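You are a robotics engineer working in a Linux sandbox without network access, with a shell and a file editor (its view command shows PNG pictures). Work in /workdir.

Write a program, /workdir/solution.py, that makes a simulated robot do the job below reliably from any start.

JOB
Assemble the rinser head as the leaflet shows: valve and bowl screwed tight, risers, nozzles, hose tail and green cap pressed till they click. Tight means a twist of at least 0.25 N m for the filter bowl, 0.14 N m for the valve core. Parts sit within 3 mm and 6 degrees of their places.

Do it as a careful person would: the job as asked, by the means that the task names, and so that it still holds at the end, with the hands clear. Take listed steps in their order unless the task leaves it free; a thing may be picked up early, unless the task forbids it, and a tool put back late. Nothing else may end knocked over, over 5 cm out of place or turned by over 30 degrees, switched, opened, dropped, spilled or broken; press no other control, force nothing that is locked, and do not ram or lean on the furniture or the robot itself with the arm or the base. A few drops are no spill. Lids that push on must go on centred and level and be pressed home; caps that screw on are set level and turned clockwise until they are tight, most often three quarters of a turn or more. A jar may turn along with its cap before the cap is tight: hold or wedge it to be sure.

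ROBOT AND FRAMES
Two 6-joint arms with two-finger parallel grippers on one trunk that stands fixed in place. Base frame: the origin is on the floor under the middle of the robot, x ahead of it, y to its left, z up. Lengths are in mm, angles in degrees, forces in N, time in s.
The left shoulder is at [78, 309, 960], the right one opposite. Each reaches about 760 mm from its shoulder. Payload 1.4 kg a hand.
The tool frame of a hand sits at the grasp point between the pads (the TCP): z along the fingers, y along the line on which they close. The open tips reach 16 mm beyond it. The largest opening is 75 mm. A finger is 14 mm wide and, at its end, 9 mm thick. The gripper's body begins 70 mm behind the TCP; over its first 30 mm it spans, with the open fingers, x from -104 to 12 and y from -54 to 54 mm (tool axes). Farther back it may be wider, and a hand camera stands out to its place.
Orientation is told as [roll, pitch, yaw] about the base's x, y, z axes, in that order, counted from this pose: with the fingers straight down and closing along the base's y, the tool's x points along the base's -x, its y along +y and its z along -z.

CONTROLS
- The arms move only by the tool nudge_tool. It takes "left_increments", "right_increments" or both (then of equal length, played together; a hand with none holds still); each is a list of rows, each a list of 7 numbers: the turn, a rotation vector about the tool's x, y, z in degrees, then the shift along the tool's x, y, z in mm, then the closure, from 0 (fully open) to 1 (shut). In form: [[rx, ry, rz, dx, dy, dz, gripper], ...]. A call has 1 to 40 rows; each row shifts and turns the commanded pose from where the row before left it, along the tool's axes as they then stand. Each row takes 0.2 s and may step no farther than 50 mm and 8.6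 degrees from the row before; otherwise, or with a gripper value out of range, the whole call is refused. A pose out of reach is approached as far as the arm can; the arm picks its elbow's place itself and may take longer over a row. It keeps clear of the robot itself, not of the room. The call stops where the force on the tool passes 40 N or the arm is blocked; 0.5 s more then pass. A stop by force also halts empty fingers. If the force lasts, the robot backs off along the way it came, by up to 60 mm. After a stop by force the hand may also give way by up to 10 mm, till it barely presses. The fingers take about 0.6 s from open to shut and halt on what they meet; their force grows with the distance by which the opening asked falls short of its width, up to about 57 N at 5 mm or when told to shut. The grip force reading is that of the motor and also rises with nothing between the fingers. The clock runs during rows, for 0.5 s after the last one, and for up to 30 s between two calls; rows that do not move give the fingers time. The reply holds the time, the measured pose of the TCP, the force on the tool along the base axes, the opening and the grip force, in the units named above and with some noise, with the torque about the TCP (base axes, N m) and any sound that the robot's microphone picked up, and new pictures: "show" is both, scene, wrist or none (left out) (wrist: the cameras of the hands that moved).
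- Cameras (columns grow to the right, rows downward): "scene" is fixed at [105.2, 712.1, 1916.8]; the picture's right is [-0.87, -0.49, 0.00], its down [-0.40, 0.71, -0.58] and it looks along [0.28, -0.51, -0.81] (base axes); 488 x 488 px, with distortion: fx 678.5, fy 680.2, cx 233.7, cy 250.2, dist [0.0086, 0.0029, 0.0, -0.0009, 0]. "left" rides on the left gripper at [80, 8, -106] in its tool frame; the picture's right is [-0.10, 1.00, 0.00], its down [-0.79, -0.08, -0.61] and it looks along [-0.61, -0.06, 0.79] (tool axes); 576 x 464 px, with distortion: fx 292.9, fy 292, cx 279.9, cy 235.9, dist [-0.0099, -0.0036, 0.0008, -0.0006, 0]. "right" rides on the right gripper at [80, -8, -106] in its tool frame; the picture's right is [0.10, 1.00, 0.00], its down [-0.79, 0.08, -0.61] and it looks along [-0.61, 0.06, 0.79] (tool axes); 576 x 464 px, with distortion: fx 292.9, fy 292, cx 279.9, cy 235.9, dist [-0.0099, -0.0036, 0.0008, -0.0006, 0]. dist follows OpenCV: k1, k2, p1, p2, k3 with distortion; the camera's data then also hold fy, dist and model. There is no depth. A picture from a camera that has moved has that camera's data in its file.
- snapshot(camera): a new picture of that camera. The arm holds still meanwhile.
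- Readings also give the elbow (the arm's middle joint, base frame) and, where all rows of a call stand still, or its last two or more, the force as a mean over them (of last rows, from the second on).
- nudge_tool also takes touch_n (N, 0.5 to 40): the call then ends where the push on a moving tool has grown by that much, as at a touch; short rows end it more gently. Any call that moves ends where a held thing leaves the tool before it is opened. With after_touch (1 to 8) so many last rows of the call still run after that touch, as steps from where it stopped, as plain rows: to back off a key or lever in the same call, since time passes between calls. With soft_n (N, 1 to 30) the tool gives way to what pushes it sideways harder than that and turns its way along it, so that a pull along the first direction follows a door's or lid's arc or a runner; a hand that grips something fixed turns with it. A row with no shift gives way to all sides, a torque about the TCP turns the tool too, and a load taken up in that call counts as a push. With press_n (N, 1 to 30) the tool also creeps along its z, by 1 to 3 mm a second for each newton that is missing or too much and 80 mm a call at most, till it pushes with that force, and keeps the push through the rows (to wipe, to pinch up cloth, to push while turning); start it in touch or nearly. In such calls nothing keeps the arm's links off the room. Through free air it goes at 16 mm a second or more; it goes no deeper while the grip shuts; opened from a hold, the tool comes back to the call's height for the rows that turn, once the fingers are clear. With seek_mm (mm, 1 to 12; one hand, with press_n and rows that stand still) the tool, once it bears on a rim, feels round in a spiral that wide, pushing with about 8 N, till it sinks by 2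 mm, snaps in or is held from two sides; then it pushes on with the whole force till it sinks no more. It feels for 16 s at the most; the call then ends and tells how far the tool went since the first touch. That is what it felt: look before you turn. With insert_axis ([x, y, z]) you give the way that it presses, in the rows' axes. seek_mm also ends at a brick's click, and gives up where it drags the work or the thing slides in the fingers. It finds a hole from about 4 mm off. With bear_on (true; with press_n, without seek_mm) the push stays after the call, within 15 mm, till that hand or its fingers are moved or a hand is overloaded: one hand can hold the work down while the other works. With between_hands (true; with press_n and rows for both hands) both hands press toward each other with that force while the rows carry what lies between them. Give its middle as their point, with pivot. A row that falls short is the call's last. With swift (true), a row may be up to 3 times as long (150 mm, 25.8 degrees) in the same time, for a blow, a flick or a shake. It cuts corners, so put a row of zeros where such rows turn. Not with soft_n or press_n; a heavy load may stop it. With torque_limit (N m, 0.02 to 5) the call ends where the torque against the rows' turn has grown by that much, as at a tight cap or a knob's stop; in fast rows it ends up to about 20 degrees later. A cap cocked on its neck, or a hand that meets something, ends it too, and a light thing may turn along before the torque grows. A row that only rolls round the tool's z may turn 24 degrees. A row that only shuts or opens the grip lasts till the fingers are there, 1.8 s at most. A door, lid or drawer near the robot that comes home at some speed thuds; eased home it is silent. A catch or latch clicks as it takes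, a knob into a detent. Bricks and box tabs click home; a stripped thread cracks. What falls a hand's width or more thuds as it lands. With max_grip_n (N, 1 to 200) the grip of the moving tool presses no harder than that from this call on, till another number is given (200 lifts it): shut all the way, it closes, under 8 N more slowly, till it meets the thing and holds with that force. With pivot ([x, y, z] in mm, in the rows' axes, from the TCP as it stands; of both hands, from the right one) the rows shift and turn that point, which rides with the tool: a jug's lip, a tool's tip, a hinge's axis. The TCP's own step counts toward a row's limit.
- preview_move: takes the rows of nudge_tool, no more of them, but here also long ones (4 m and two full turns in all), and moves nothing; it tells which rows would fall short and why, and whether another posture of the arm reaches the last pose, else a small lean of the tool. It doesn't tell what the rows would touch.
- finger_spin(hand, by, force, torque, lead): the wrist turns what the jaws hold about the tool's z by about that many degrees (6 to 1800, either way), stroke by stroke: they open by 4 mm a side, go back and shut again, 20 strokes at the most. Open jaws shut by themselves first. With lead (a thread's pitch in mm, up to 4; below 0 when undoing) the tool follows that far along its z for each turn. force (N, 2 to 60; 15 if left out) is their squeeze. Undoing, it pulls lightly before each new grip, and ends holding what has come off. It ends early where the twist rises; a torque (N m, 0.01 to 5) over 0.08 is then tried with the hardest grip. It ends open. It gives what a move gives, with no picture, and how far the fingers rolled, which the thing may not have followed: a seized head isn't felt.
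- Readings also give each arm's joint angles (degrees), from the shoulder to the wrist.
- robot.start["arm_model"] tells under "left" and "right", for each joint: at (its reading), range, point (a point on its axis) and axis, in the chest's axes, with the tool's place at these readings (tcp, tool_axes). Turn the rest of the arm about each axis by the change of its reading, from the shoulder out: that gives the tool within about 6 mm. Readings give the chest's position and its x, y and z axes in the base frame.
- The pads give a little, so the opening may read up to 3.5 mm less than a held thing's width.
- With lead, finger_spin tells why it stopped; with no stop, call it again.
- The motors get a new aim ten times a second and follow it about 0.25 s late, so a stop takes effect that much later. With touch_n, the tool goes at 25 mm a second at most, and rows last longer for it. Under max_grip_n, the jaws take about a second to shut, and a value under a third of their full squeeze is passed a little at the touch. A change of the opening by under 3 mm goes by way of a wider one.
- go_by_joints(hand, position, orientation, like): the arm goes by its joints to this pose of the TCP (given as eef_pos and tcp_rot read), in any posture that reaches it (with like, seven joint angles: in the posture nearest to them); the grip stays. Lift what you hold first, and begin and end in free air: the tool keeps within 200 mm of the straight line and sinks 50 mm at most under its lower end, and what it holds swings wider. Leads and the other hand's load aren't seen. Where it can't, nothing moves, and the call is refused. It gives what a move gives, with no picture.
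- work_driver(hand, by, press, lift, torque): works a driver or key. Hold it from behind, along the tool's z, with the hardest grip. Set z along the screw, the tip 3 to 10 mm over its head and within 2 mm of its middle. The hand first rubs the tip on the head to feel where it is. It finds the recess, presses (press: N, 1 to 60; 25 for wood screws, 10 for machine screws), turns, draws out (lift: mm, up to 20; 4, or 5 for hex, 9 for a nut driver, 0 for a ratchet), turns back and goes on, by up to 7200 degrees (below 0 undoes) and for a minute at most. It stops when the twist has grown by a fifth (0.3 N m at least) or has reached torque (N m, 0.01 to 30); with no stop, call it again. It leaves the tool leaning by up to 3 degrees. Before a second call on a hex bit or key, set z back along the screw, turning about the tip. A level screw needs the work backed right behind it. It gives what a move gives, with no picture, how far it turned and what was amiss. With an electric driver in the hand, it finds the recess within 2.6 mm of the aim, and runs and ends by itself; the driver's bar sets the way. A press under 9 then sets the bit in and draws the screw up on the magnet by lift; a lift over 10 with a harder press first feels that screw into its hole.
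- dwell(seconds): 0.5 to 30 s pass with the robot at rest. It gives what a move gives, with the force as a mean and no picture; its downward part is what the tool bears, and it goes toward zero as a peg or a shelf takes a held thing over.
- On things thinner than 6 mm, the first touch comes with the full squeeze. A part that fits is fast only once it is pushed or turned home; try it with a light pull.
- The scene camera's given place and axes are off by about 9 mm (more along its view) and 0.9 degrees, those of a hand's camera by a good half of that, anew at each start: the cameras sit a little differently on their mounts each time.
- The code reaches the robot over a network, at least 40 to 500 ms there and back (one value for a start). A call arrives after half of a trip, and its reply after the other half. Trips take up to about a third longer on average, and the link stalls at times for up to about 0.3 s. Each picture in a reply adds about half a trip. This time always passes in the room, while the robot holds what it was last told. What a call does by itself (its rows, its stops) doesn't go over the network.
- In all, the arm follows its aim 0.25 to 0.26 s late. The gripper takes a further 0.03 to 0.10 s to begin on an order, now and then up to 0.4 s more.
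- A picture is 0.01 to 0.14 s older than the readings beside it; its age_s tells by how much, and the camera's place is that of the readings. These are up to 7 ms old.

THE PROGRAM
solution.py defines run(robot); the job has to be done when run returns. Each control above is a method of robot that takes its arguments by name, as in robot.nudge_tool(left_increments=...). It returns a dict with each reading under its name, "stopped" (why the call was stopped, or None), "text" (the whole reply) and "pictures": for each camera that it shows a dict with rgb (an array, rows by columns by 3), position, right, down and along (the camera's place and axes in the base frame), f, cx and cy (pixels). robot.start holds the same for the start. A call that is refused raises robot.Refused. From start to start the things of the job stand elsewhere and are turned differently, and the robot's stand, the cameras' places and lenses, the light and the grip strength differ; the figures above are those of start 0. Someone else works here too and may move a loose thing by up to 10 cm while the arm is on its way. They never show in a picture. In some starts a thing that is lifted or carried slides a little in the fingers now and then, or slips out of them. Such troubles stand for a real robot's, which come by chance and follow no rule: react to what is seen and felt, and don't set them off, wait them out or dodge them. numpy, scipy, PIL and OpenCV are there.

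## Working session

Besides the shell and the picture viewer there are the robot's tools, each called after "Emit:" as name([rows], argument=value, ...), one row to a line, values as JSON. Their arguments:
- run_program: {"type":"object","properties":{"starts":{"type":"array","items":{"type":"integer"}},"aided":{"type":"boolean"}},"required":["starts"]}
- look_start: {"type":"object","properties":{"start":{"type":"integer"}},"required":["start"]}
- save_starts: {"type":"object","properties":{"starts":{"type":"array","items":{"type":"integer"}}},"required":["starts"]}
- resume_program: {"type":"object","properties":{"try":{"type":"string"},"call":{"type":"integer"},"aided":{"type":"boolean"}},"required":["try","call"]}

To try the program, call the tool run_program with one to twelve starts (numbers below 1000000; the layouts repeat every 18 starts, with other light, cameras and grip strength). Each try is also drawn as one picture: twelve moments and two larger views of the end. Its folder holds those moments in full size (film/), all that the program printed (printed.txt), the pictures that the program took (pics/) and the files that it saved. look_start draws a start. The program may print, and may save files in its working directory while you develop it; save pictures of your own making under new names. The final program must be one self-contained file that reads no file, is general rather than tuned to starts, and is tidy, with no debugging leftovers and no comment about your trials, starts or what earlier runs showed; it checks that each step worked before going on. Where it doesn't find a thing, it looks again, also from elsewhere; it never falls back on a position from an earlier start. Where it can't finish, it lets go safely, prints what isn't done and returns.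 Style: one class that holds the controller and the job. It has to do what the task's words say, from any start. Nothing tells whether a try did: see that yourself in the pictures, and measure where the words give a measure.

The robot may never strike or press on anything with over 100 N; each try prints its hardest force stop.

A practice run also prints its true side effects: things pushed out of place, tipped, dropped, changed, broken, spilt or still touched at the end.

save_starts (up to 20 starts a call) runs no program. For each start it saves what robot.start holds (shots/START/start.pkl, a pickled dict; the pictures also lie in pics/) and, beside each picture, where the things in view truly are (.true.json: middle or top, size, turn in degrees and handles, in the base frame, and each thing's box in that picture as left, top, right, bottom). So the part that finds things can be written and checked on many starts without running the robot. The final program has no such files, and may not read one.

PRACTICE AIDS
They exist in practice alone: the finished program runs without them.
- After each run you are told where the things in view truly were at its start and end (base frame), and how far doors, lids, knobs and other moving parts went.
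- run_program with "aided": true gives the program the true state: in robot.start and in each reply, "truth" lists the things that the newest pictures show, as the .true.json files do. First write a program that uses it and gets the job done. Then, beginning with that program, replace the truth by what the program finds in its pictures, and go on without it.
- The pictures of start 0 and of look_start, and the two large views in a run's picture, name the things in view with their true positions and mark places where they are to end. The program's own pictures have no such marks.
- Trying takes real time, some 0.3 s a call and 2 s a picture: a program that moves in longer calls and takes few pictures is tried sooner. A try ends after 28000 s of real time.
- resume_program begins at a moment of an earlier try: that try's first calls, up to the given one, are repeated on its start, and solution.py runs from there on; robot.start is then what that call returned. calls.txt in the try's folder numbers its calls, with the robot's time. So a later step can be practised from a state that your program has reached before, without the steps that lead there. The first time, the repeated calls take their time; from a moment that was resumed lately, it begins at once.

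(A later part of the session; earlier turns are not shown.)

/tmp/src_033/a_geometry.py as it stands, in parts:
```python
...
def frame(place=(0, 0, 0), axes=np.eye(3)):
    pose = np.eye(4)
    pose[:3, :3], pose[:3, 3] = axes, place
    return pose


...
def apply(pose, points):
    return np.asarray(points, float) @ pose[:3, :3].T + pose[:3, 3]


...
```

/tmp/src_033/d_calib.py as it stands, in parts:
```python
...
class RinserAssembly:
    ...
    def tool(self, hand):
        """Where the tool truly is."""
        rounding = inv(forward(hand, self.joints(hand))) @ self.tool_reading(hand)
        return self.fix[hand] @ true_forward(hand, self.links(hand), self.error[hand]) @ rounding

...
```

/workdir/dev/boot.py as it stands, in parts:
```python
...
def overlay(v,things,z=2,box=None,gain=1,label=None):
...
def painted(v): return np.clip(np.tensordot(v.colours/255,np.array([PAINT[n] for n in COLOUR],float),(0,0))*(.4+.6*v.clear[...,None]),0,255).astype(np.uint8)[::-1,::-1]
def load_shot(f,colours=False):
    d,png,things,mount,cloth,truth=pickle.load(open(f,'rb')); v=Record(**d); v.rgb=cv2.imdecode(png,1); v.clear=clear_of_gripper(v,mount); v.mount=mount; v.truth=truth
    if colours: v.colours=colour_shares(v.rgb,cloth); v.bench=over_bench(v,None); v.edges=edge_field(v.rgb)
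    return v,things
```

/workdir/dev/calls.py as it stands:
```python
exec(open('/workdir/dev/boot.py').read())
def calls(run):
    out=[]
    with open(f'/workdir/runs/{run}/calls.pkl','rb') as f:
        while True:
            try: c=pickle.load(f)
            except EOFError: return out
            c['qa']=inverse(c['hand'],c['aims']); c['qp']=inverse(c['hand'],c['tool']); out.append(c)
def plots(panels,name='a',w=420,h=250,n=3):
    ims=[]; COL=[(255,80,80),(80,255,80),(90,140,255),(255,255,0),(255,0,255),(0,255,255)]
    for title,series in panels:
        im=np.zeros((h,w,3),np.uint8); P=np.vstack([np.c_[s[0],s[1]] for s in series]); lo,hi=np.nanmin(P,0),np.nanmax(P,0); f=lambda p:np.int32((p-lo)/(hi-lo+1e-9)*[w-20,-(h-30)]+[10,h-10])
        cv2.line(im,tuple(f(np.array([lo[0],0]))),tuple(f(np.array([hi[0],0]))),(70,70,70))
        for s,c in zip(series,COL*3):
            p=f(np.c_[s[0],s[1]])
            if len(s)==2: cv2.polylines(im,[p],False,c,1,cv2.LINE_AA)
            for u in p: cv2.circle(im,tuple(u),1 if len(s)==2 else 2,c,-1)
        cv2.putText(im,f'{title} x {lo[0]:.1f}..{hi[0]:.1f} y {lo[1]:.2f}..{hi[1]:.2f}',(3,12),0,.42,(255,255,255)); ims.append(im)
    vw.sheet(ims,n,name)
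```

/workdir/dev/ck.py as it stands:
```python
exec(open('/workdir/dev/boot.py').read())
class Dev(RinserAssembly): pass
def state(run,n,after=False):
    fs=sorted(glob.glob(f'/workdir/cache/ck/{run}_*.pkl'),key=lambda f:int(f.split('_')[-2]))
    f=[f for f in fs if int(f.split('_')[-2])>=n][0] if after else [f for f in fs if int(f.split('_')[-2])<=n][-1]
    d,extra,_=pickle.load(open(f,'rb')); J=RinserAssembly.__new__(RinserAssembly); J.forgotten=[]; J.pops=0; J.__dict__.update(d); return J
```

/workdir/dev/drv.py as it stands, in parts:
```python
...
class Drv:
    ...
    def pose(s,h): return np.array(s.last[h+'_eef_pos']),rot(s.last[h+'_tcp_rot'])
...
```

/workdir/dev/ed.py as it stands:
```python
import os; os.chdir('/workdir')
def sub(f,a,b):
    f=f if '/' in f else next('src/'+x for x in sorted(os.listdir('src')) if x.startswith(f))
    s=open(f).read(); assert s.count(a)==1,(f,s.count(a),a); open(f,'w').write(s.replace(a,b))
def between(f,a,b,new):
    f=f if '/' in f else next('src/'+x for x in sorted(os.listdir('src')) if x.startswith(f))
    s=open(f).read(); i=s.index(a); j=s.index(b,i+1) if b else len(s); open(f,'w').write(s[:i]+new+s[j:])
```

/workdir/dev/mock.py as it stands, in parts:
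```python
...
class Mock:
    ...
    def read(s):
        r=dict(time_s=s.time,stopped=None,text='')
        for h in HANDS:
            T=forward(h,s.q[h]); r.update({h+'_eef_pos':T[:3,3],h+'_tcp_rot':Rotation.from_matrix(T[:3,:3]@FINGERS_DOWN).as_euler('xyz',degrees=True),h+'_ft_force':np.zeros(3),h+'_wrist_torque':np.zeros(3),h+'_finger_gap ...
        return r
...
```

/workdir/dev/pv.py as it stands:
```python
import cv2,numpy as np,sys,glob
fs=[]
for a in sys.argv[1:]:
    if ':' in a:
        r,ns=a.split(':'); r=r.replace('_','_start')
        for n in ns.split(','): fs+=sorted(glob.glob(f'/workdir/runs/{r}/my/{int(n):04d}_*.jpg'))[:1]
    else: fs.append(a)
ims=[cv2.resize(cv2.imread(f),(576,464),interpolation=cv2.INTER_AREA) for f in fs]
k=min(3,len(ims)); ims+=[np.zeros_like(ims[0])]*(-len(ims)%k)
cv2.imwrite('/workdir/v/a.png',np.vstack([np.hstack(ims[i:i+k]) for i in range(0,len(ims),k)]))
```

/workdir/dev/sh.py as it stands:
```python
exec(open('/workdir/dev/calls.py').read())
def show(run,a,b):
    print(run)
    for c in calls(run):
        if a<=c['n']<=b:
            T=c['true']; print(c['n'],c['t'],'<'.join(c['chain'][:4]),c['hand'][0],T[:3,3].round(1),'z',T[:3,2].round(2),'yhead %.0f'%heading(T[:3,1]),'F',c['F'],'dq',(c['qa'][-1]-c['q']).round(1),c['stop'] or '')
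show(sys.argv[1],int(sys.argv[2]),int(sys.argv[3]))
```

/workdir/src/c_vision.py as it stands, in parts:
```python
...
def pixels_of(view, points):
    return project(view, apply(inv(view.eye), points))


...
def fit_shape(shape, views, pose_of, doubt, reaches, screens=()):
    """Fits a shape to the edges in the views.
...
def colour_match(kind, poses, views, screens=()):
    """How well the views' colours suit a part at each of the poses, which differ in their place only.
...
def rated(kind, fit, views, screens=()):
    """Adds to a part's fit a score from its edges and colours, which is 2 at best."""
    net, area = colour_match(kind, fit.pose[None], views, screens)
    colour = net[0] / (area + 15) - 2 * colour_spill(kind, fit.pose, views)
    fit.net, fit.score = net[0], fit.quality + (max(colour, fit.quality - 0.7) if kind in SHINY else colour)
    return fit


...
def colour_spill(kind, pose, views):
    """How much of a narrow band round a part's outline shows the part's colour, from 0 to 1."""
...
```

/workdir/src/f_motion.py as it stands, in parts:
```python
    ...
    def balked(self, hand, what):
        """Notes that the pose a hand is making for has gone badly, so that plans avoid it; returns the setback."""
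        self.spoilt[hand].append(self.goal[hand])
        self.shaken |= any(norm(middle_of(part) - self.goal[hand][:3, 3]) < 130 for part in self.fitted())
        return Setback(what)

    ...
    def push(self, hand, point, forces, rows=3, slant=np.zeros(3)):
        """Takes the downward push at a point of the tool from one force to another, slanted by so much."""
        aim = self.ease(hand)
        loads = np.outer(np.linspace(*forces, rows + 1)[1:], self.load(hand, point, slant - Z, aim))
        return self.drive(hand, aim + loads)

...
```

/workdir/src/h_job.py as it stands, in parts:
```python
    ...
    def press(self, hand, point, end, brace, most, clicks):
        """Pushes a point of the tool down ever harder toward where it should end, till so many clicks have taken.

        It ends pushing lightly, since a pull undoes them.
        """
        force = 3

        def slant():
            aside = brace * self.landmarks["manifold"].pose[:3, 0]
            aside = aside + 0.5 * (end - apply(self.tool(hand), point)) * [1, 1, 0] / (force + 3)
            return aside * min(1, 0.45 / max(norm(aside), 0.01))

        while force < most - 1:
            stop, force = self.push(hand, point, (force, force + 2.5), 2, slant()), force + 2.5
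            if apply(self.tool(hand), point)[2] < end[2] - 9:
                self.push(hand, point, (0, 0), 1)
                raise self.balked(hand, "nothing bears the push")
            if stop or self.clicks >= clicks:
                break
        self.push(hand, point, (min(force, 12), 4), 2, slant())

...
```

```bash
cd /workdir; export OMP_NUM_THREADS=1 OPENBLAS_NUM_THREADS=1; python3 dev/sh.py 033_start35 240 256 | cut -c1-170; python3 dev/pv.py 033_35:219,240,257,270,289,306
```

```text
033_start35
240 450.5 still_view<picture<picture<line_up r [ 605.4 -160.9  850.4] z [ 0.07  0.26 -0.96] yhead -21 F [2.4, -0.7, 0.1] dq [-0.1 -0.2  0.6 -0.9 -0.1 -0. ] 
241 454.3 drive<follow<dip<dip r [ 609.9 -161.7  852. ] z [ 0.08  0.26 -0.96] yhead -21 F [0.4, 0.3, -0.4] dq [ 0.  -0.2  0.7 -0.6  0.5 -0. ] 
242 456.9 drive<follow<dip<dip r [ 608.3 -161.6  852.6] z [ 0.07  0.27 -0.96] yhead -21 F [0.1, 0.6, -0.3] dq [-0.   0.   0.5 -0.7  0.5 -0. ] 
243 459.4 drive<follow<dip<dip r [ 608.7 -160.9  852.1] z [ 0.07  0.27 -0.96] yhead -21 F [1.4, 0.5, -0.6] dq [ 0.  -0.1  0.5 -0.6  0.4 -0. ] 
244 461.9 drive<follow<dip<dip r [ 609.1 -160.6  852.3] z [ 0.07  0.27 -0.96] yhead -21 F [0.6, 0.3, 0.1] dq [-0.   0.1  0.4 -0.4  0.4 -0. ] 
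245 464.8 drive<follow<dip<dip r [ 610.9 -160.4  849.5] z [ 0.08  0.27 -0.96] yhead -21 F [2.9, -0.8, 4.1] dq [-0.   0.   1.2 -0.9  0.6 -0. ] 
246 465.9 drive<follow<lower<lower r [ 611.1 -159.9  849.2] z [ 0.08  0.27 -0.96] yhead -21 F [0.0, 1.0, 2.4] dq [ 0.   0.2  1.1 -0.8  0.7 -0. ] 
247 467.1 drive<follow<lower<lower r [ 611.5 -159.9  849.1] z [ 0.08  0.28 -0.96] yhead -21 F [1.7, -0.1, 2.5] dq [-0.   0.1  1.5 -1.2  0.7 -0. ] 
248 468.1 drive<push<press<press r [ 605.4 -161.5  847.1] z [ 0.06  0.27 -0.96] yhead -21 F [-1.7, -0.5, 5.5] dq [-0.1  2.   1.5  3.3  3.1 -0.4] 
249 469.2 drive<push<press<press r [ 608.2 -160.9  846.3] z [ 0.07  0.27 -0.96] yhead -21 F [-0.7, -0.1, 7.7] dq [-0.3  2.6  1.9  2.3  4.2  0.1] 
250 470.4 drive<push<press<press r [ 605.1 -160.6  845.1] z [ 0.05  0.27 -0.96] yhead -21 F [2.3, 0.5, 9.8] dq [-0.3  3.9  2.6  4.6  5.7 -0.3] 
251 471.6 drive<push<press<press r [ 606.2 -164.5  837.3] z [ 0.06  0.25 -0.97] yhead -21 F [-2.3, 0.9, 9.9] dq [-0.4  4.5  2.1  5.7  6.2 -0. ] 
252 472.7 drive<push<press<press r [ 607.4 -163.   835.8] z [ 0.07  0.25 -0.97] yhead -21 F [3.8, 0.8, 14.8] dq [ 0.1  5.8  3.3  7.3  6.5 -0.4] 
253 473.8 drive<push<press<press r [ 605.  -164.2  833.3] z [ 0.06  0.25 -0.97] yhead -21 F [4.0, 1.1, 16.7] dq [-0.   7.1  3.9  9.3  8.1 -0.6] 
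254 475.1 drive<push<press<press r [ 608.2 -160.7  841.6] z [ 0.08  0.26 -0.96] yhead -21 F [-5.1, -1.4, -0.2] dq [-0.1  0.5 -0.   0.6  0.4  0.1] 
255 480.0 drive<follow<go<travel r [454.1  -7.5 794.3] z [-0.18  0.2  -0.96] yhead 40 F [0.6, 0.1, 0.6] dq [ 0.3  0.8  0.2 -0.5 -0.4 -0.1] 
```

View /workdir/v/a.png

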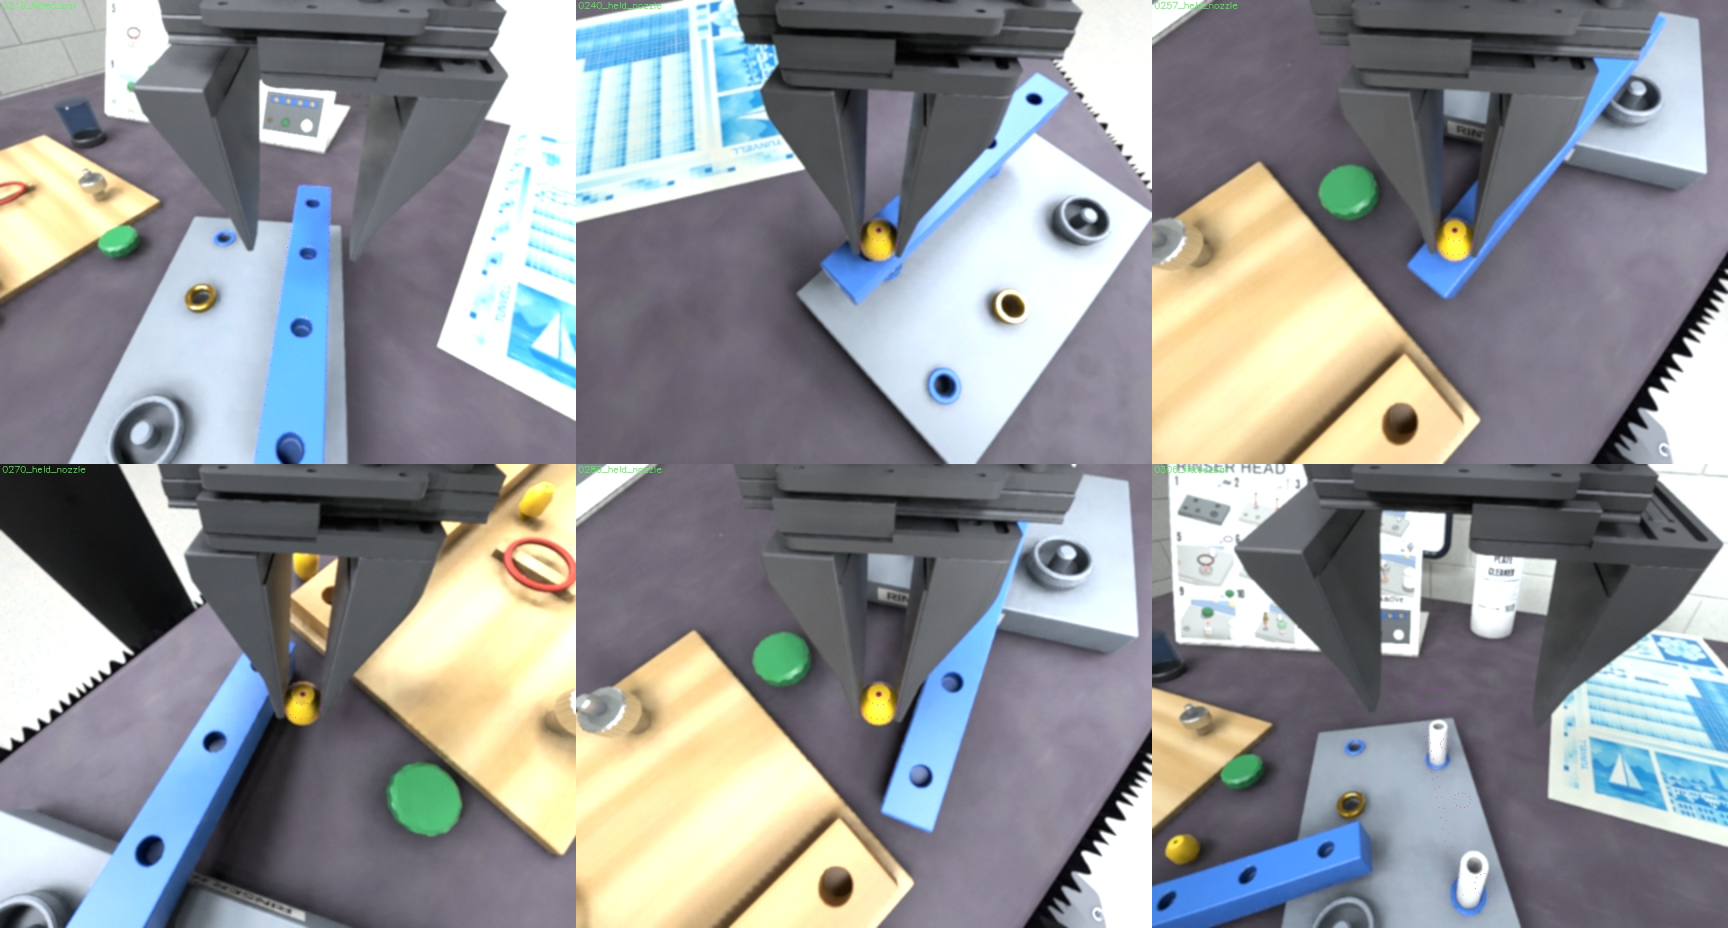

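```bash
cd /workdir; grep -v "bearings True\|## track\|## held\|  seat\|arrive" runs/033_start32/log.txt | awk '/MOVE bar right final/{c=1} /MOVE seal/{c=0} c' | cut -c1-150 | sed 's/drive<//; s/ g=[0-9./]*//' | tail -n +12 | head -90
```

```text
[346] 648.7 lower r2  F=[0.9, -1.5, -1.1] heard: pop
[347] 649.8 push r2  F=[3.0, 0.7, 4.1] heard: snap
  TRY bar True n 4 [-1.9 0.1 1.7] [-1.1 0. -0.6] low 4:[0.3 -1.2 -5.1] press 8.0 [-1.7 -3.3 -0.9] clicks 2
   low 4:[0.3 -1.2 -5.1] press 5.5 [-0.9 0.7 0.1] clicks 2 / 2
  ## FITTED bar err [ 0.4 -0.6  0. ] tilt 0.0/0 yaw -127.0 [ 0.1 45.8 35.4] rise -0.5 clicks 2
CHECKPOINT step 2 call 355
MOVE nozzle left to [412.  39. 766.] 0 > 0 cost 31 t 661.0
MOVE nozzle right final 30 > 30 cost 31 t 707.9
[413] 770.4 push r2  F=[1.6, 0.9, 2.6] heard: pop, pop
[418] 776.9 push r2  F=[0.2, -0.2, 0.7] stopped in row 2 (right hand): the arm was blocked (hand on something outside); the commande
[419] 778.2 push r3  F=[-1.3, 1.0, 5.3] heard: snap
  TRY nozzle True n 3 [0.6 0.4 7.7] [-0.8 1.7 -1.5] low 4:[1.3 0.5 -0.7] press 18.0 [-1.7 2.3 -1.8] clicks 1
[421] 781.8 draw_back r7  F=[0.0, 0.0, -2.0] heard: pop
  ## FITTED nozzle err [ 1.9  0.8 -3.3] tilt 0.0/2 yaw 156.0 [-72.9  45.9  56.9] rise 3.7 clicks 0
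CHECKPOINT step 3 call 423
MOVE nozzle left to [454.  -4. 749.] -8 > -8 cost 19 t 784.3
MOVE nozzle right final -15 > -15 cost 11 t 825.2
[476] 880.9 push r2  F=[-2.9, 0.1, 7.5] heard: snap
  TRY nozzle True n 3 [-0.6 0.1 3.1] [-0.1 -1.1 0.7] low 6:[2. -0.4 -1.8] press 18.0 [1.7 3.1 -1.4] clicks 1
  ## FITTED nozzle err [ 1.  -0.   0.7] tilt 0.0/1 yaw -78.0 [75.9 45.3 52.9] rise 0.5 clicks 1
CHECKPOINT step 4 call 484
MOVE nozzle left to [510. -28. 749.] -23 > -23 cost 23 t 892.0
  bearings False [0. 0. 0.]
MOVE nozzle right final 15 > 15 cost 14 t 938.1
[538] 993.3 push r2  F=[2.0, 0.6, 7.1] heard: snap
[539] 994.5 push r2  F=[0.2, 0.6, 13.1] heard: snap, pop
  TRY nozzle True n 2 [0.5 0.2 5.9] [2.5 0.8 0.2] low 4:[0.9 -0.6 -0.3] press 18.0 [-0.3 2.4 -2.3] clicks 2
  ## FITTED nozzle err [ 1.2 -0.5 -0.3] tilt 0.0/0 yaw 66.0 [-24.3  45.4  53.9] rise 0.9 clicks 2
CHECKPOINT step 5 call 547
MOVE nozzle right to [412. -11. 766.] -41 > 45 cost 33 t 1006.1
  bearings False [0. 0. 0.]
MOVE nozzle right final 8 > 8 cost 10 t 1064.8
[603] 1114.0 dip r11  F=[1.3, -0.5, 3.4] heard: snap
[604] 1115.2 lower r2  F=[2.8, 0.6, 3.1] heard: pop
[606] 1117.6 push r2  F=[0.9, 0.6, 7.5] heard: snap
[610] 1122.3 push r2  F=[0.3, -0.8, 18.0] heard: pop
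  TRY nozzle False n 4 [-0.7 1.4 7.4] [1.3 -0.3 0.5] low 2:[0.8 -0.4 0.] press 18.0 [1.6 -3.9 7.4] clicks 2
[619] 1138.1 lower r2  F=[1.8, 0.7, 4.0] heard: snap
[621] 1140.5 push r2  F=[1.8, 0.4, 6.5] heard: pop
[622] 1141.7 push r2  F=[0.0, -0.1, 8.6] heard: snap, snap
  TRY nozzle True n 2 [-0.2 0.  5.2] [0.6 2.2 1.8] low 6:[1. -2. -3.1] press 18.0 [0.2 3.8 0.1] clicks 4
  ## FITTED nozzle err [ 0.6  0.3 -0.3] tilt 0.0/0 yaw -20.0 [25.9 46.  53.9] rise -0.6 clicks 4
CHECKPOINT step 6 call 630
POKE nozzle [ 25.  46. 103.] 19
[641] 1171.8 push r2  F=[-3.7, 0.8, 0.7] heard: snap
[642] 1173.1 push r2  F=[0.8, -0.9, 7.3] heard: pop, pop
SETBACK nothing bears the push | secure poke poke press press t 1179.6
LOOKOVER
POKE nozzle [ 25.  46. 103.] 19
[666] 1209.5 push r2  F=[-1.2, 0.3, 9.2] heard: snap
   low 4:[1.5 2.1 -0.1] press 18.0 [-3.8 -1.1 0.8] clicks 4 / 6
POKE bar [ 0. 46. 86.] 14
[683] 1232.9 push r2  F=[1.7, 0.5, 5.7] heard: snap
   low 6:[0. -2.3 -2.6] press 13.0 [-1.2 -0.4 4.3] clicks 5 / 6
POKE nozzle [-25.  46. 103.] 19
SETBACK nothing bears the push | secure poke poke press press t 1255.8
LOOKOVER
POKE nozzle [ 25.  46. 103.] 19
   low 10:[1. -2.2 -6.4] press 18.0 [0. -1.  0.9] clicks 5 / 6
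POKE bar [ 0. 46. 86.] 14
   low 6:[0.1 1.8 -4.2] press 13.0 [-0.2 1.9 5.2] clicks 5 / 6
POKE nozzle [-25.  46. 103.] 19
[755] 1336.9 push r2  F=[-0.5, 1.6, 4.9] heard: pop
[759] 1341.7 push r2  F=[-0.8, 0.7, 17.8] heard: pop
   low 4:[0.8 0.6 -0.3] press 18.0 [-3.4 -0.8 0.8] clicks 3 / 6
POKE bar [ 0. 46. 86.] 14
[772] 1360.1 lower r2  F=[1.7, 0.2, 3.0] heard: snap
[773] 1361.3 push r2  F=[4.0, 0.0, 4.4] heard: snap
   low 6:[2.3 2.5 -3.8] press 13.0 [0.7 -1.8 5.3] clicks 5 / 6
POKE nozzle [ 75.  46. 103.] 19
[792] 1386.7 lower r2  F=[2.7, -1.0, 4.9] heard: pop
[799] 1394.9 push r2  F=[-3.6, -0.1, 3.0] heard: pop
   low 12:[1.3 0.7 -7.1] press 18.0 [0.3 -1.4 1.4] clicks 3 / 6
POKE bar [ 0. 46. 86.] 14
[808] 1408.8 approach r2  F=[1.0, 1.3, 2.7] heard: snap, snap
   low 4:[0.3 -0.4 0.5] press 13.0 [-2.7 1.8 5.5] clicks 5 / 6
POKE nozzle [-75.  46. 103.] 19
[827] 1435.5 push r2  F=[2.1, 0.5, 0.5] heard: snap
   low 4:[0.  1.3 -0.6] press 5.5 [-23.  -2.8 -13.7] clicks 6 / 6
```

```bash
cd /workdir; python3 - <<'EOF'
exec(open('/workdir/dev/ed.py').read())
sub('h_','''        It ends pushing lightly, since a pull undoes them.
        """
        force = 3
''','''        It ends pushing lightly, since a pull undoes them, and early once the point is past its end: a push from there
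        on only levers things apart.
        """
        force, snaps = 3, self.clicks + self.pops
''')
sub('h_','''            if apply(self.tool(hand), point)[2] < end[2] - 9:
                self.push(hand, point, (0, 0), 1)
                raise self.balked(hand, "nothing bears the push")
            if stop or self.clicks >= clicks:
                break
''','''            past, snapped = end[2] - apply(self.tool(hand), point)[2], self.clicks + self.pops > snaps
            if past > 9 and not (snapped and self.held[hand]):
                self.push(hand, point, (0, 0), 1)
                raise self.balked(hand, "nothing bears the push")
            if stop or self.clicks >= clicks or past > (2.5 if snapped else 5.5):
                break
''')
EOF
grep -v "bearings True\|  seat\|arrive\|stroke\|drive<" runs/033_start33/log.txt | awk '/MOVE bowl/{c=1} /STROKE/{c=0} c' | cut -c1-165 | grep -v "held\|TRY\|FITTED" | head -90
```

```text
MOVE bowl left to [566.   7. 765.] -45 > -45 cost 26 t 881.3
  lookout 12 56
  ## track bowl err [ 0.5 -2.4  0.7] tilt 90.0/91 yaw -7.0  [-0.1 -0.5  0.4] same
SETBACK the fingers missed the bowl | advance pick grip t 902.9
LOOKFOR bowl again [506.  17. 765.]
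  ## found bowl err [ 0.4 -4.4  0.4] tilt 90.0/91 yaw -7.0 [169.1  -5.3 -32.6] -0.35
MOVE bowl left to [502. 163. 774.] -0 > 0 cost 24 t 912.8
  ## track bowl err [ 0.4 -1.4  0. ] tilt 90.0/91 yaw -7.0 [169.1  -5.3 -32.6] [ 0.   3.  -0.4] same
SETBACK the fingers missed the bowl | advance pick grip t 934.2
LOOKOVER
  ## GAP bowl err [8.4 1.6 0. ] tilt 90.0/91 yaw -33.0 [165.4   2.4 -32.6]
  ## GAP bowl err [8.4 1.6 0. ] tilt 90.0/91 yaw -33.0 [165.4   2.4 -32.6]
LOOKFOR bowl again [498.  18. 764.]
  none
MOVE nozzle right to [445.  21. 749.] -6 > -38 cost 66 t 977.1
  ## track nozzle err [ 0.7 -1.6 -0.7] tilt 122.0/123 yaw 159.0 [160.4  48.2 -26.1] [-0.3  1.9 -0.6] same
  MISS [ -5.66  -0.34 -17.36] q [35.9 63.9 50.5 63.4 94.6 68.6] post [35.69 66.56 49.35 63.89 93.5  68.77] F [0.6, -0.2, 8.9]
SETBACK the right hand met something | advance pick approach learn learn t 1010.0
LOOKOVER
MOVE nozzle left to [442.  12. 749.] -10 > -38 cost 73 t 1020.5
  ## track nozzle err [ 0.3 -1.8 -0.5] tilt 122.0/123 yaw 159.0 [160.5  47.2 -26.1] [-0.4 -0.1  0.3] same
LOOKOVER
MOVE nozzle left to [463.  21. 749.] -10 > -38 cost 73 t 1079.0
  ## track nozzle err [ 0.2 -2.  -0.8] tilt 122.0/123 yaw 159.0 [160.5  47.2 -26.1] [-0.1 -0.3 -0.3] same
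LOOKOVER
MOVE nozzle right to [445.  21. 749.] -6 > -38 cost 79 t 1131.2
  ## track nozzle err [ 0.7 -1.2 -0.3] tilt 122.0/123 yaw 159.0 [160.5  47.2 -26.1] [0.4 0.8 0.5] same
MOVE nozzle left to [454.  -0. 749.] -30 > -30 cost 58 t 1186.8
  ## track nozzle err [ 1.6 -0.6  2.2] tilt 87.3/90 yaw -135.0 [159.3  38.  -28.1] [0.2 1.5 2.1] OTHER
MOVE nozzle left to [454.  -0. 749.] -30 > -30 cost 53 t 1202.3
  ## track nozzle err [ 1.2 -0.   2.2] tilt 87.0/90 yaw -135.0 [159.3  38.  -28.1] [-0.4  0.5  0.1] same
MOVE nozzle left to [379. 120. 766.] -45 > 45 cost 30 t 1244.0
  lookout 12 57
  ## track nozzle err [-0.1 -1.3 -0.2] tilt 90.0/90 yaw 178.0 [159.1  29.  -28.1] [ 8.3 -0.4 -0.3] OTHER
MOVE nozzle left to [463.  21. 749.] -30 > -30 cost 62 t 1251.6
  ## track nozzle err [-0.1 -0.5  0.8] tilt 90.0/90 yaw 178.0 [159.1  29.  -28.1] [-0.1  0.7  1. ] OTHER
MOVE nozzle left to [379. 120. 766.] -45 > 45 cost 28 t 1257.5
  lookout 12 57
  ## track nozzle err [ 0.7 -0.5  0.7] tilt 90.0/90 yaw 178.0 [159.1  29.  -28.1] [ 0.9 -0.  -0.1] same
MOVE nozzle right final 8 > 8 cost 10 t 1299.7
  ## track nozzle err [-1.7 -4.3 -0.8] tilt 0.0/0 yaw 117.0  [ 1.  -0.8  0.1] same
CHECKPOINT step 6 call 771
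MOVE seal left to [379. 120. 766.] -0 > 0 cost 21 t 1361.7
  ## track seal err [-2.5 -4.   0.5] tilt 0.0/0 yaw -92.0  [-0.5 -0.4  0.5] same
MOVE seal right final -15 > -15 cost 14 t 1404.0
  ## track seal err [-1.6  1.1 -1.2] tilt 0.0/0 yaw -152.0  [ 0.6  5.3 -0.9] same
  ## FLAT seal err [ 0.5 -1.2  0.7] tilt 0.0/0 yaw 88.0 [ 68.3 -35.2  -0.7]
CHECKPOINT step 7 call 833
MOVE cartridge left to [454.  12. 740.] -15 > -15 cost 15 t 1466.4
  bearings False [0. 0. 0.]
  ## track cartridge err [ 0.3  0.1 -1.6] tilt 0.0/0 yaw -73.0  [ 1.8  3.2 -0.3] same
MOVE cartridge right final -15 > -15 cost 8 t 1514.7
  ## track cartridge err [ 0.9 -0.8 -0.7] tilt 0.0/0 yaw -103.0 [162.2  39.3 -24.6] [-0.3  2.2 -0.7] same
CHECKPOINT step 8 call 893
INSPECT bowl
LOOKFOR bowl all
  bearings False [0. 0. 0.]
  ## found bowl err [-217.3 -473.6    1.1] tilt 90.0/91 yaw -3.0 
MOVE bowl right to [462.  12. 740.] 38 > -53 cost 22 t 1783.7
  bearings False [0. 0. 0.]
  ## track bowl err [-217.3 -473.6    1.1] tilt 90.0/91 yaw -3.0  [0. 0. 0.] LOST
SETBACK the bowl does not show where it was | advance pick t 1819.9
LOOKFOR bowl again [ 322. -455.  765.]
  bearings False [0. 0. 0.]
  none
INSPECT bowl
LOOKFOR bowl all
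  bearings False [0. 0. 0.]
  ## found bowl err [ 0.7 -2.1  0.4] tilt 90.0/91 yaw -3.0 
MOVE bowl left to [501. 139. 774.] -25 > -23 cost 34 t 2071.9
  ## track bowl err [-0.5 -2.   0.4] tilt 90.0/91 yaw -3.0  [-1.2  0.1  0.1] same
MOVE bowl left to [462.  12. 740.] -53 > 38 cost 23 t 2142.2
  lookout 24 64
  ## track bowl err [-1.8 -3.9 -0.2] tilt 90.0/91 yaw -46.0  [-1.5  4.1 -1.1] same
MOVE bowl right final -15 > -15 cost 8 t 2189.3
  ## track bowl err [ 3.   0.2 -1. ] tilt 0.0/0 yaw 10.0 [159.3  26.  -24.6] [ 4.1  0.5 -1. ] same
```

```bash
cd /workdir; export OMP_NUM_THREADS=1 OPENBLAS_NUM_THREADS=1; ls runs/033_start33/my | grep "bowl.jpg" | tr '\n' ' '; ls runs/033_start33 runs/033_start33/pics | head -20; grep -n "max_grip" runs/033_start33/calls.txt | sed -n 10,18p | cut -c1-200; head -3 runs/033_start33/calls.txt | cut -c1-200;  grep -B8 -A3 "SETBACK the bowl slipped" runs/033_start46/log.txt | cut -c1-220
```

```text
0516_look_bowl.jpg 0534_look_bowl.jpg 0896_fitted_bowl.jpg 0899_fitted_bowl.jpg 0902_fitted_bowl.jpg 0970_look_bowl.jpg 0982_fitted_bowl.jpg 0985_fitted_bowl.jpg 0988_fitted_bowl.jpg 1061_look_bowl.jpg 1069_held_bowl.jpg 1072_held_bowl.jpg 1083_look_bowl.jpg 1094_held_bowl.jpg 1097_held_bowl.jpg 1110_look_bowl.jpg 1118_held_bowl.jpg 1121_held_bowl.jpg 1125_held_bowl.jpg 1152_fitted_bowl.jpg runs/033_start33:
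calls.pkl
calls.txt
film
film.png
log.txt
my
pics
printed.txt
solution.py

runs/033_start33/pics:
000_left.json
000_left.png
000_right.json
000_right.png
000_scene.json
000_scene.png
008_left.json
008_left.png
1 1.7 s nudge_tool
2 2.5 s go_by_joints
3 6.0 s nudge_tool
  bearings True [ 4.3 -3.3 -1.3]
MOVE bowl left to [478.  -4. 749.] -53 > 38 cost 25 t 1818.0
  lookout 24 64
  bearings True [ 3.5  2.7 -0.8]
  ## track bowl err [ 3.  -0.1 -0.6] tilt 90.0/91 yaw 129.0  [ 1.1 -2.9 -1.5] same
  arrive 2 [0.5 1.1 0.8]
  ## held bowl err [ 4.1  2.7 -0.6] tilt 90.4/91 yaw 132.0  d [ 0.6 -0.2  1.2 -1.1] q 0.57 s 1.41
[977] 1859.0 drive<go l26  F=[0.1, 0.5, -1.2] g=0.0/42.0 stopped in row 26 (left hand): the held thing left the tool; the commanded pose is now the measured one
SETBACK the bowl slipped out of the fingers | advance put travel go follow drive play play check_hold t 1859.0
LOOKFOR bowl again [478.  -3. 781.]
  bearings True [ 2.4 -0.5 -0.1]
  bearings True [ 2.8 -0.2 -1.3]
```

```bash
cd /workdir; export OMP_NUM_THREADS=1 OPENBLAS_NUM_THREADS=1; python3 dev/sh.py 033_start33 516 545 | cut -c1-150 | grep -v "still_view\|go<travel"; cat > /tmp/t2.py <<'EOF'
exec(open('/workdir/dev/ck.py').read())
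ims=[]
for n in (516,534,970,1061,1083):
    f=glob.glob(f'/workdir/runs/033_start33/my/{n:04d}_look_bowl.pkl')[0]
    v,things=load_shot(f,True); pose=things[0][1]
    net,area=colour_match('bowl',pose[None],[v]); fit=fit_shape(SHAPES['bowl'],[v],lambda x:pose@frame(x),[2,2,1],(3,2,1.5)); rated('bowl',fit,[v])
    u=pixels_of(v,apply(pose,Z*30)); c=lambda im:cv2.resize(cv2.getRectSubPix(np.ascontiguousarray(im),(260,260),(float(u[0]),float(u[1]))),(320,320))[::-1,::-1]
    im=np.vstack([c(overlay(v,things,1,None,1.3)[::-1,::-1]),c(painted(v)[::-1,::-1])]).copy(); cv2.putText(im,str(n)+' %.2f %.2f q%.2f sp%.2f'%(fit.score,net[0]/(area+1),fit.quality,colour_spill('bowl',fit.pose,[v])),(3,14),0,.5,(0,255,0),1); ims.append(im)
cv2.imwrite('v/a.png',np.hstack(ims)[...,::-1])
EOF
python3 /tmp/t2.py
```

```text
033_start33
517 893.2 drive<follow<go<pick l [507.3  26.  816.1] z [ 0.   -0.7  -0.71] yhead 1 F [3.0, -0.2, -0.2] dq [-0.1 -1.4  1.1 -0.8 -0.7  0.3] 
519 895.4 drive<follow<approach<pick l [505.9  25.  803.6] z [-0.04 -0.69 -0.72] yhead 1 F [-3.1, 1.1, 0.6] dq [-0.2  0.7 -0.8  0.4 -0.3  0. ] 
520 896.6 drive<follow<approach<pick l [506.4  25.5 794.4] z [-0.03 -0.7  -0.72] yhead 1 F [1.7, 0.2, 0.1] dq [ 0.   0.3 -0.  -0.1 -0.5  0. ] 
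521 897.8 drive<follow<approach<pick l [506.9  23.5 786.1] z [-0.01 -0.71 -0.71] yhead 1 F [0.6, -0.3, -0.4] dq [-0.1  0.3  0.3 -0.2 -0.7 -0.1] 
522 899.0 drive<follow<approach<pick l [506.7  24.5 780.2] z [-0.   -0.71 -0.71] yhead 1 F [0.9, -0.4, 0.2] dq [ 0.   0.2  0.8 -1.   0.3 -0.1] 
523 900.0 drive<follow<approach<arrive l [506.6  24.9 774.7] z [ 0.01 -0.71 -0.7 ] yhead 1 F [1.0, 0.2, 0.9] dq [-0.   0.3  0.6 -0.6  0.2 -0.1] 
524 901.7 set_gap<grip<pick<advance l [506.6  24.2 774.8] z [ 0.01 -0.71 -0.7 ] yhead 1 F [0.7, -0.6, 1.7] dq [-0.   0.3  0.6 -0.5  0.3  0. ] 
525 902.9 set_gap<grip<pick<advance l [506.5  24.1 774.7] z [ 0.01 -0.71 -0.7 ] yhead 1 F [0.3, 0.6, 0.0] dq [ 0.   0.3  0.6 -0.5  0.3  0. ] 
535 926.6 drive<follow<approach<pick l [498.5  18.2 809.4] z [ 0.01  0.01 -1.  ] yhead 163 F [-0.5, -0.1, 1.1] dq [-0.3  1.8 -1.   0.6  0.4 -0.5] 
536 927.9 drive<follow<approach<pick l [498.6  16.3 806.8] z [ 0.01 -0.   -1.  ] yhead 163 F [-0.7, 0.6, 0.3] dq [-0.1 -0.1  1.7 -1.5 -0.4 -0.3] 
537 929.1 drive<follow<approach<pick l [500.4  17.5 790.6] z [ 0.02 -0.   -1.  ] yhead 163 F [-0.9, -0.5, 1.6] dq [-0.   0.4  1.1 -0.7  0.2 -0.2] 
538 930.3 drive<follow<approach<pick l [497.4  17.6 782.6] z [ 0.01 -0.   -1.  ] yhead 163 F [-0.3, -0.3, 1.2] dq [ 0.   0.   2.1 -1.7 -0.3 -0.3] 
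539 931.3 drive<follow<approach<arrive l [497.2  17.8 776.3] z [ 0.01 -0.   -1.  ] yhead 163 F [0.1, -0.1, 0.7] dq [ 0.   0.2  1.7 -1.2 -0.3 -0.3] 
540 933.0 set_gap<grip<pick<advance l [496.8  17.8 774.5] z [ 0.01 -0.   -1.  ] yhead 163 F [1.7, 0.0, 1.5] dq [-0.   0.3  1.1 -0.6 -0.4 -0.2] 
541 934.2 set_gap<grip<pick<advance l [494.9  17.2 772.7] z [ 0.01 -0.   -1.  ] yhead 163 F [0.9, 0.0, 0.2] dq [-0.1  0.3  0.7 -0.4 -0.4 -0.2] 
```

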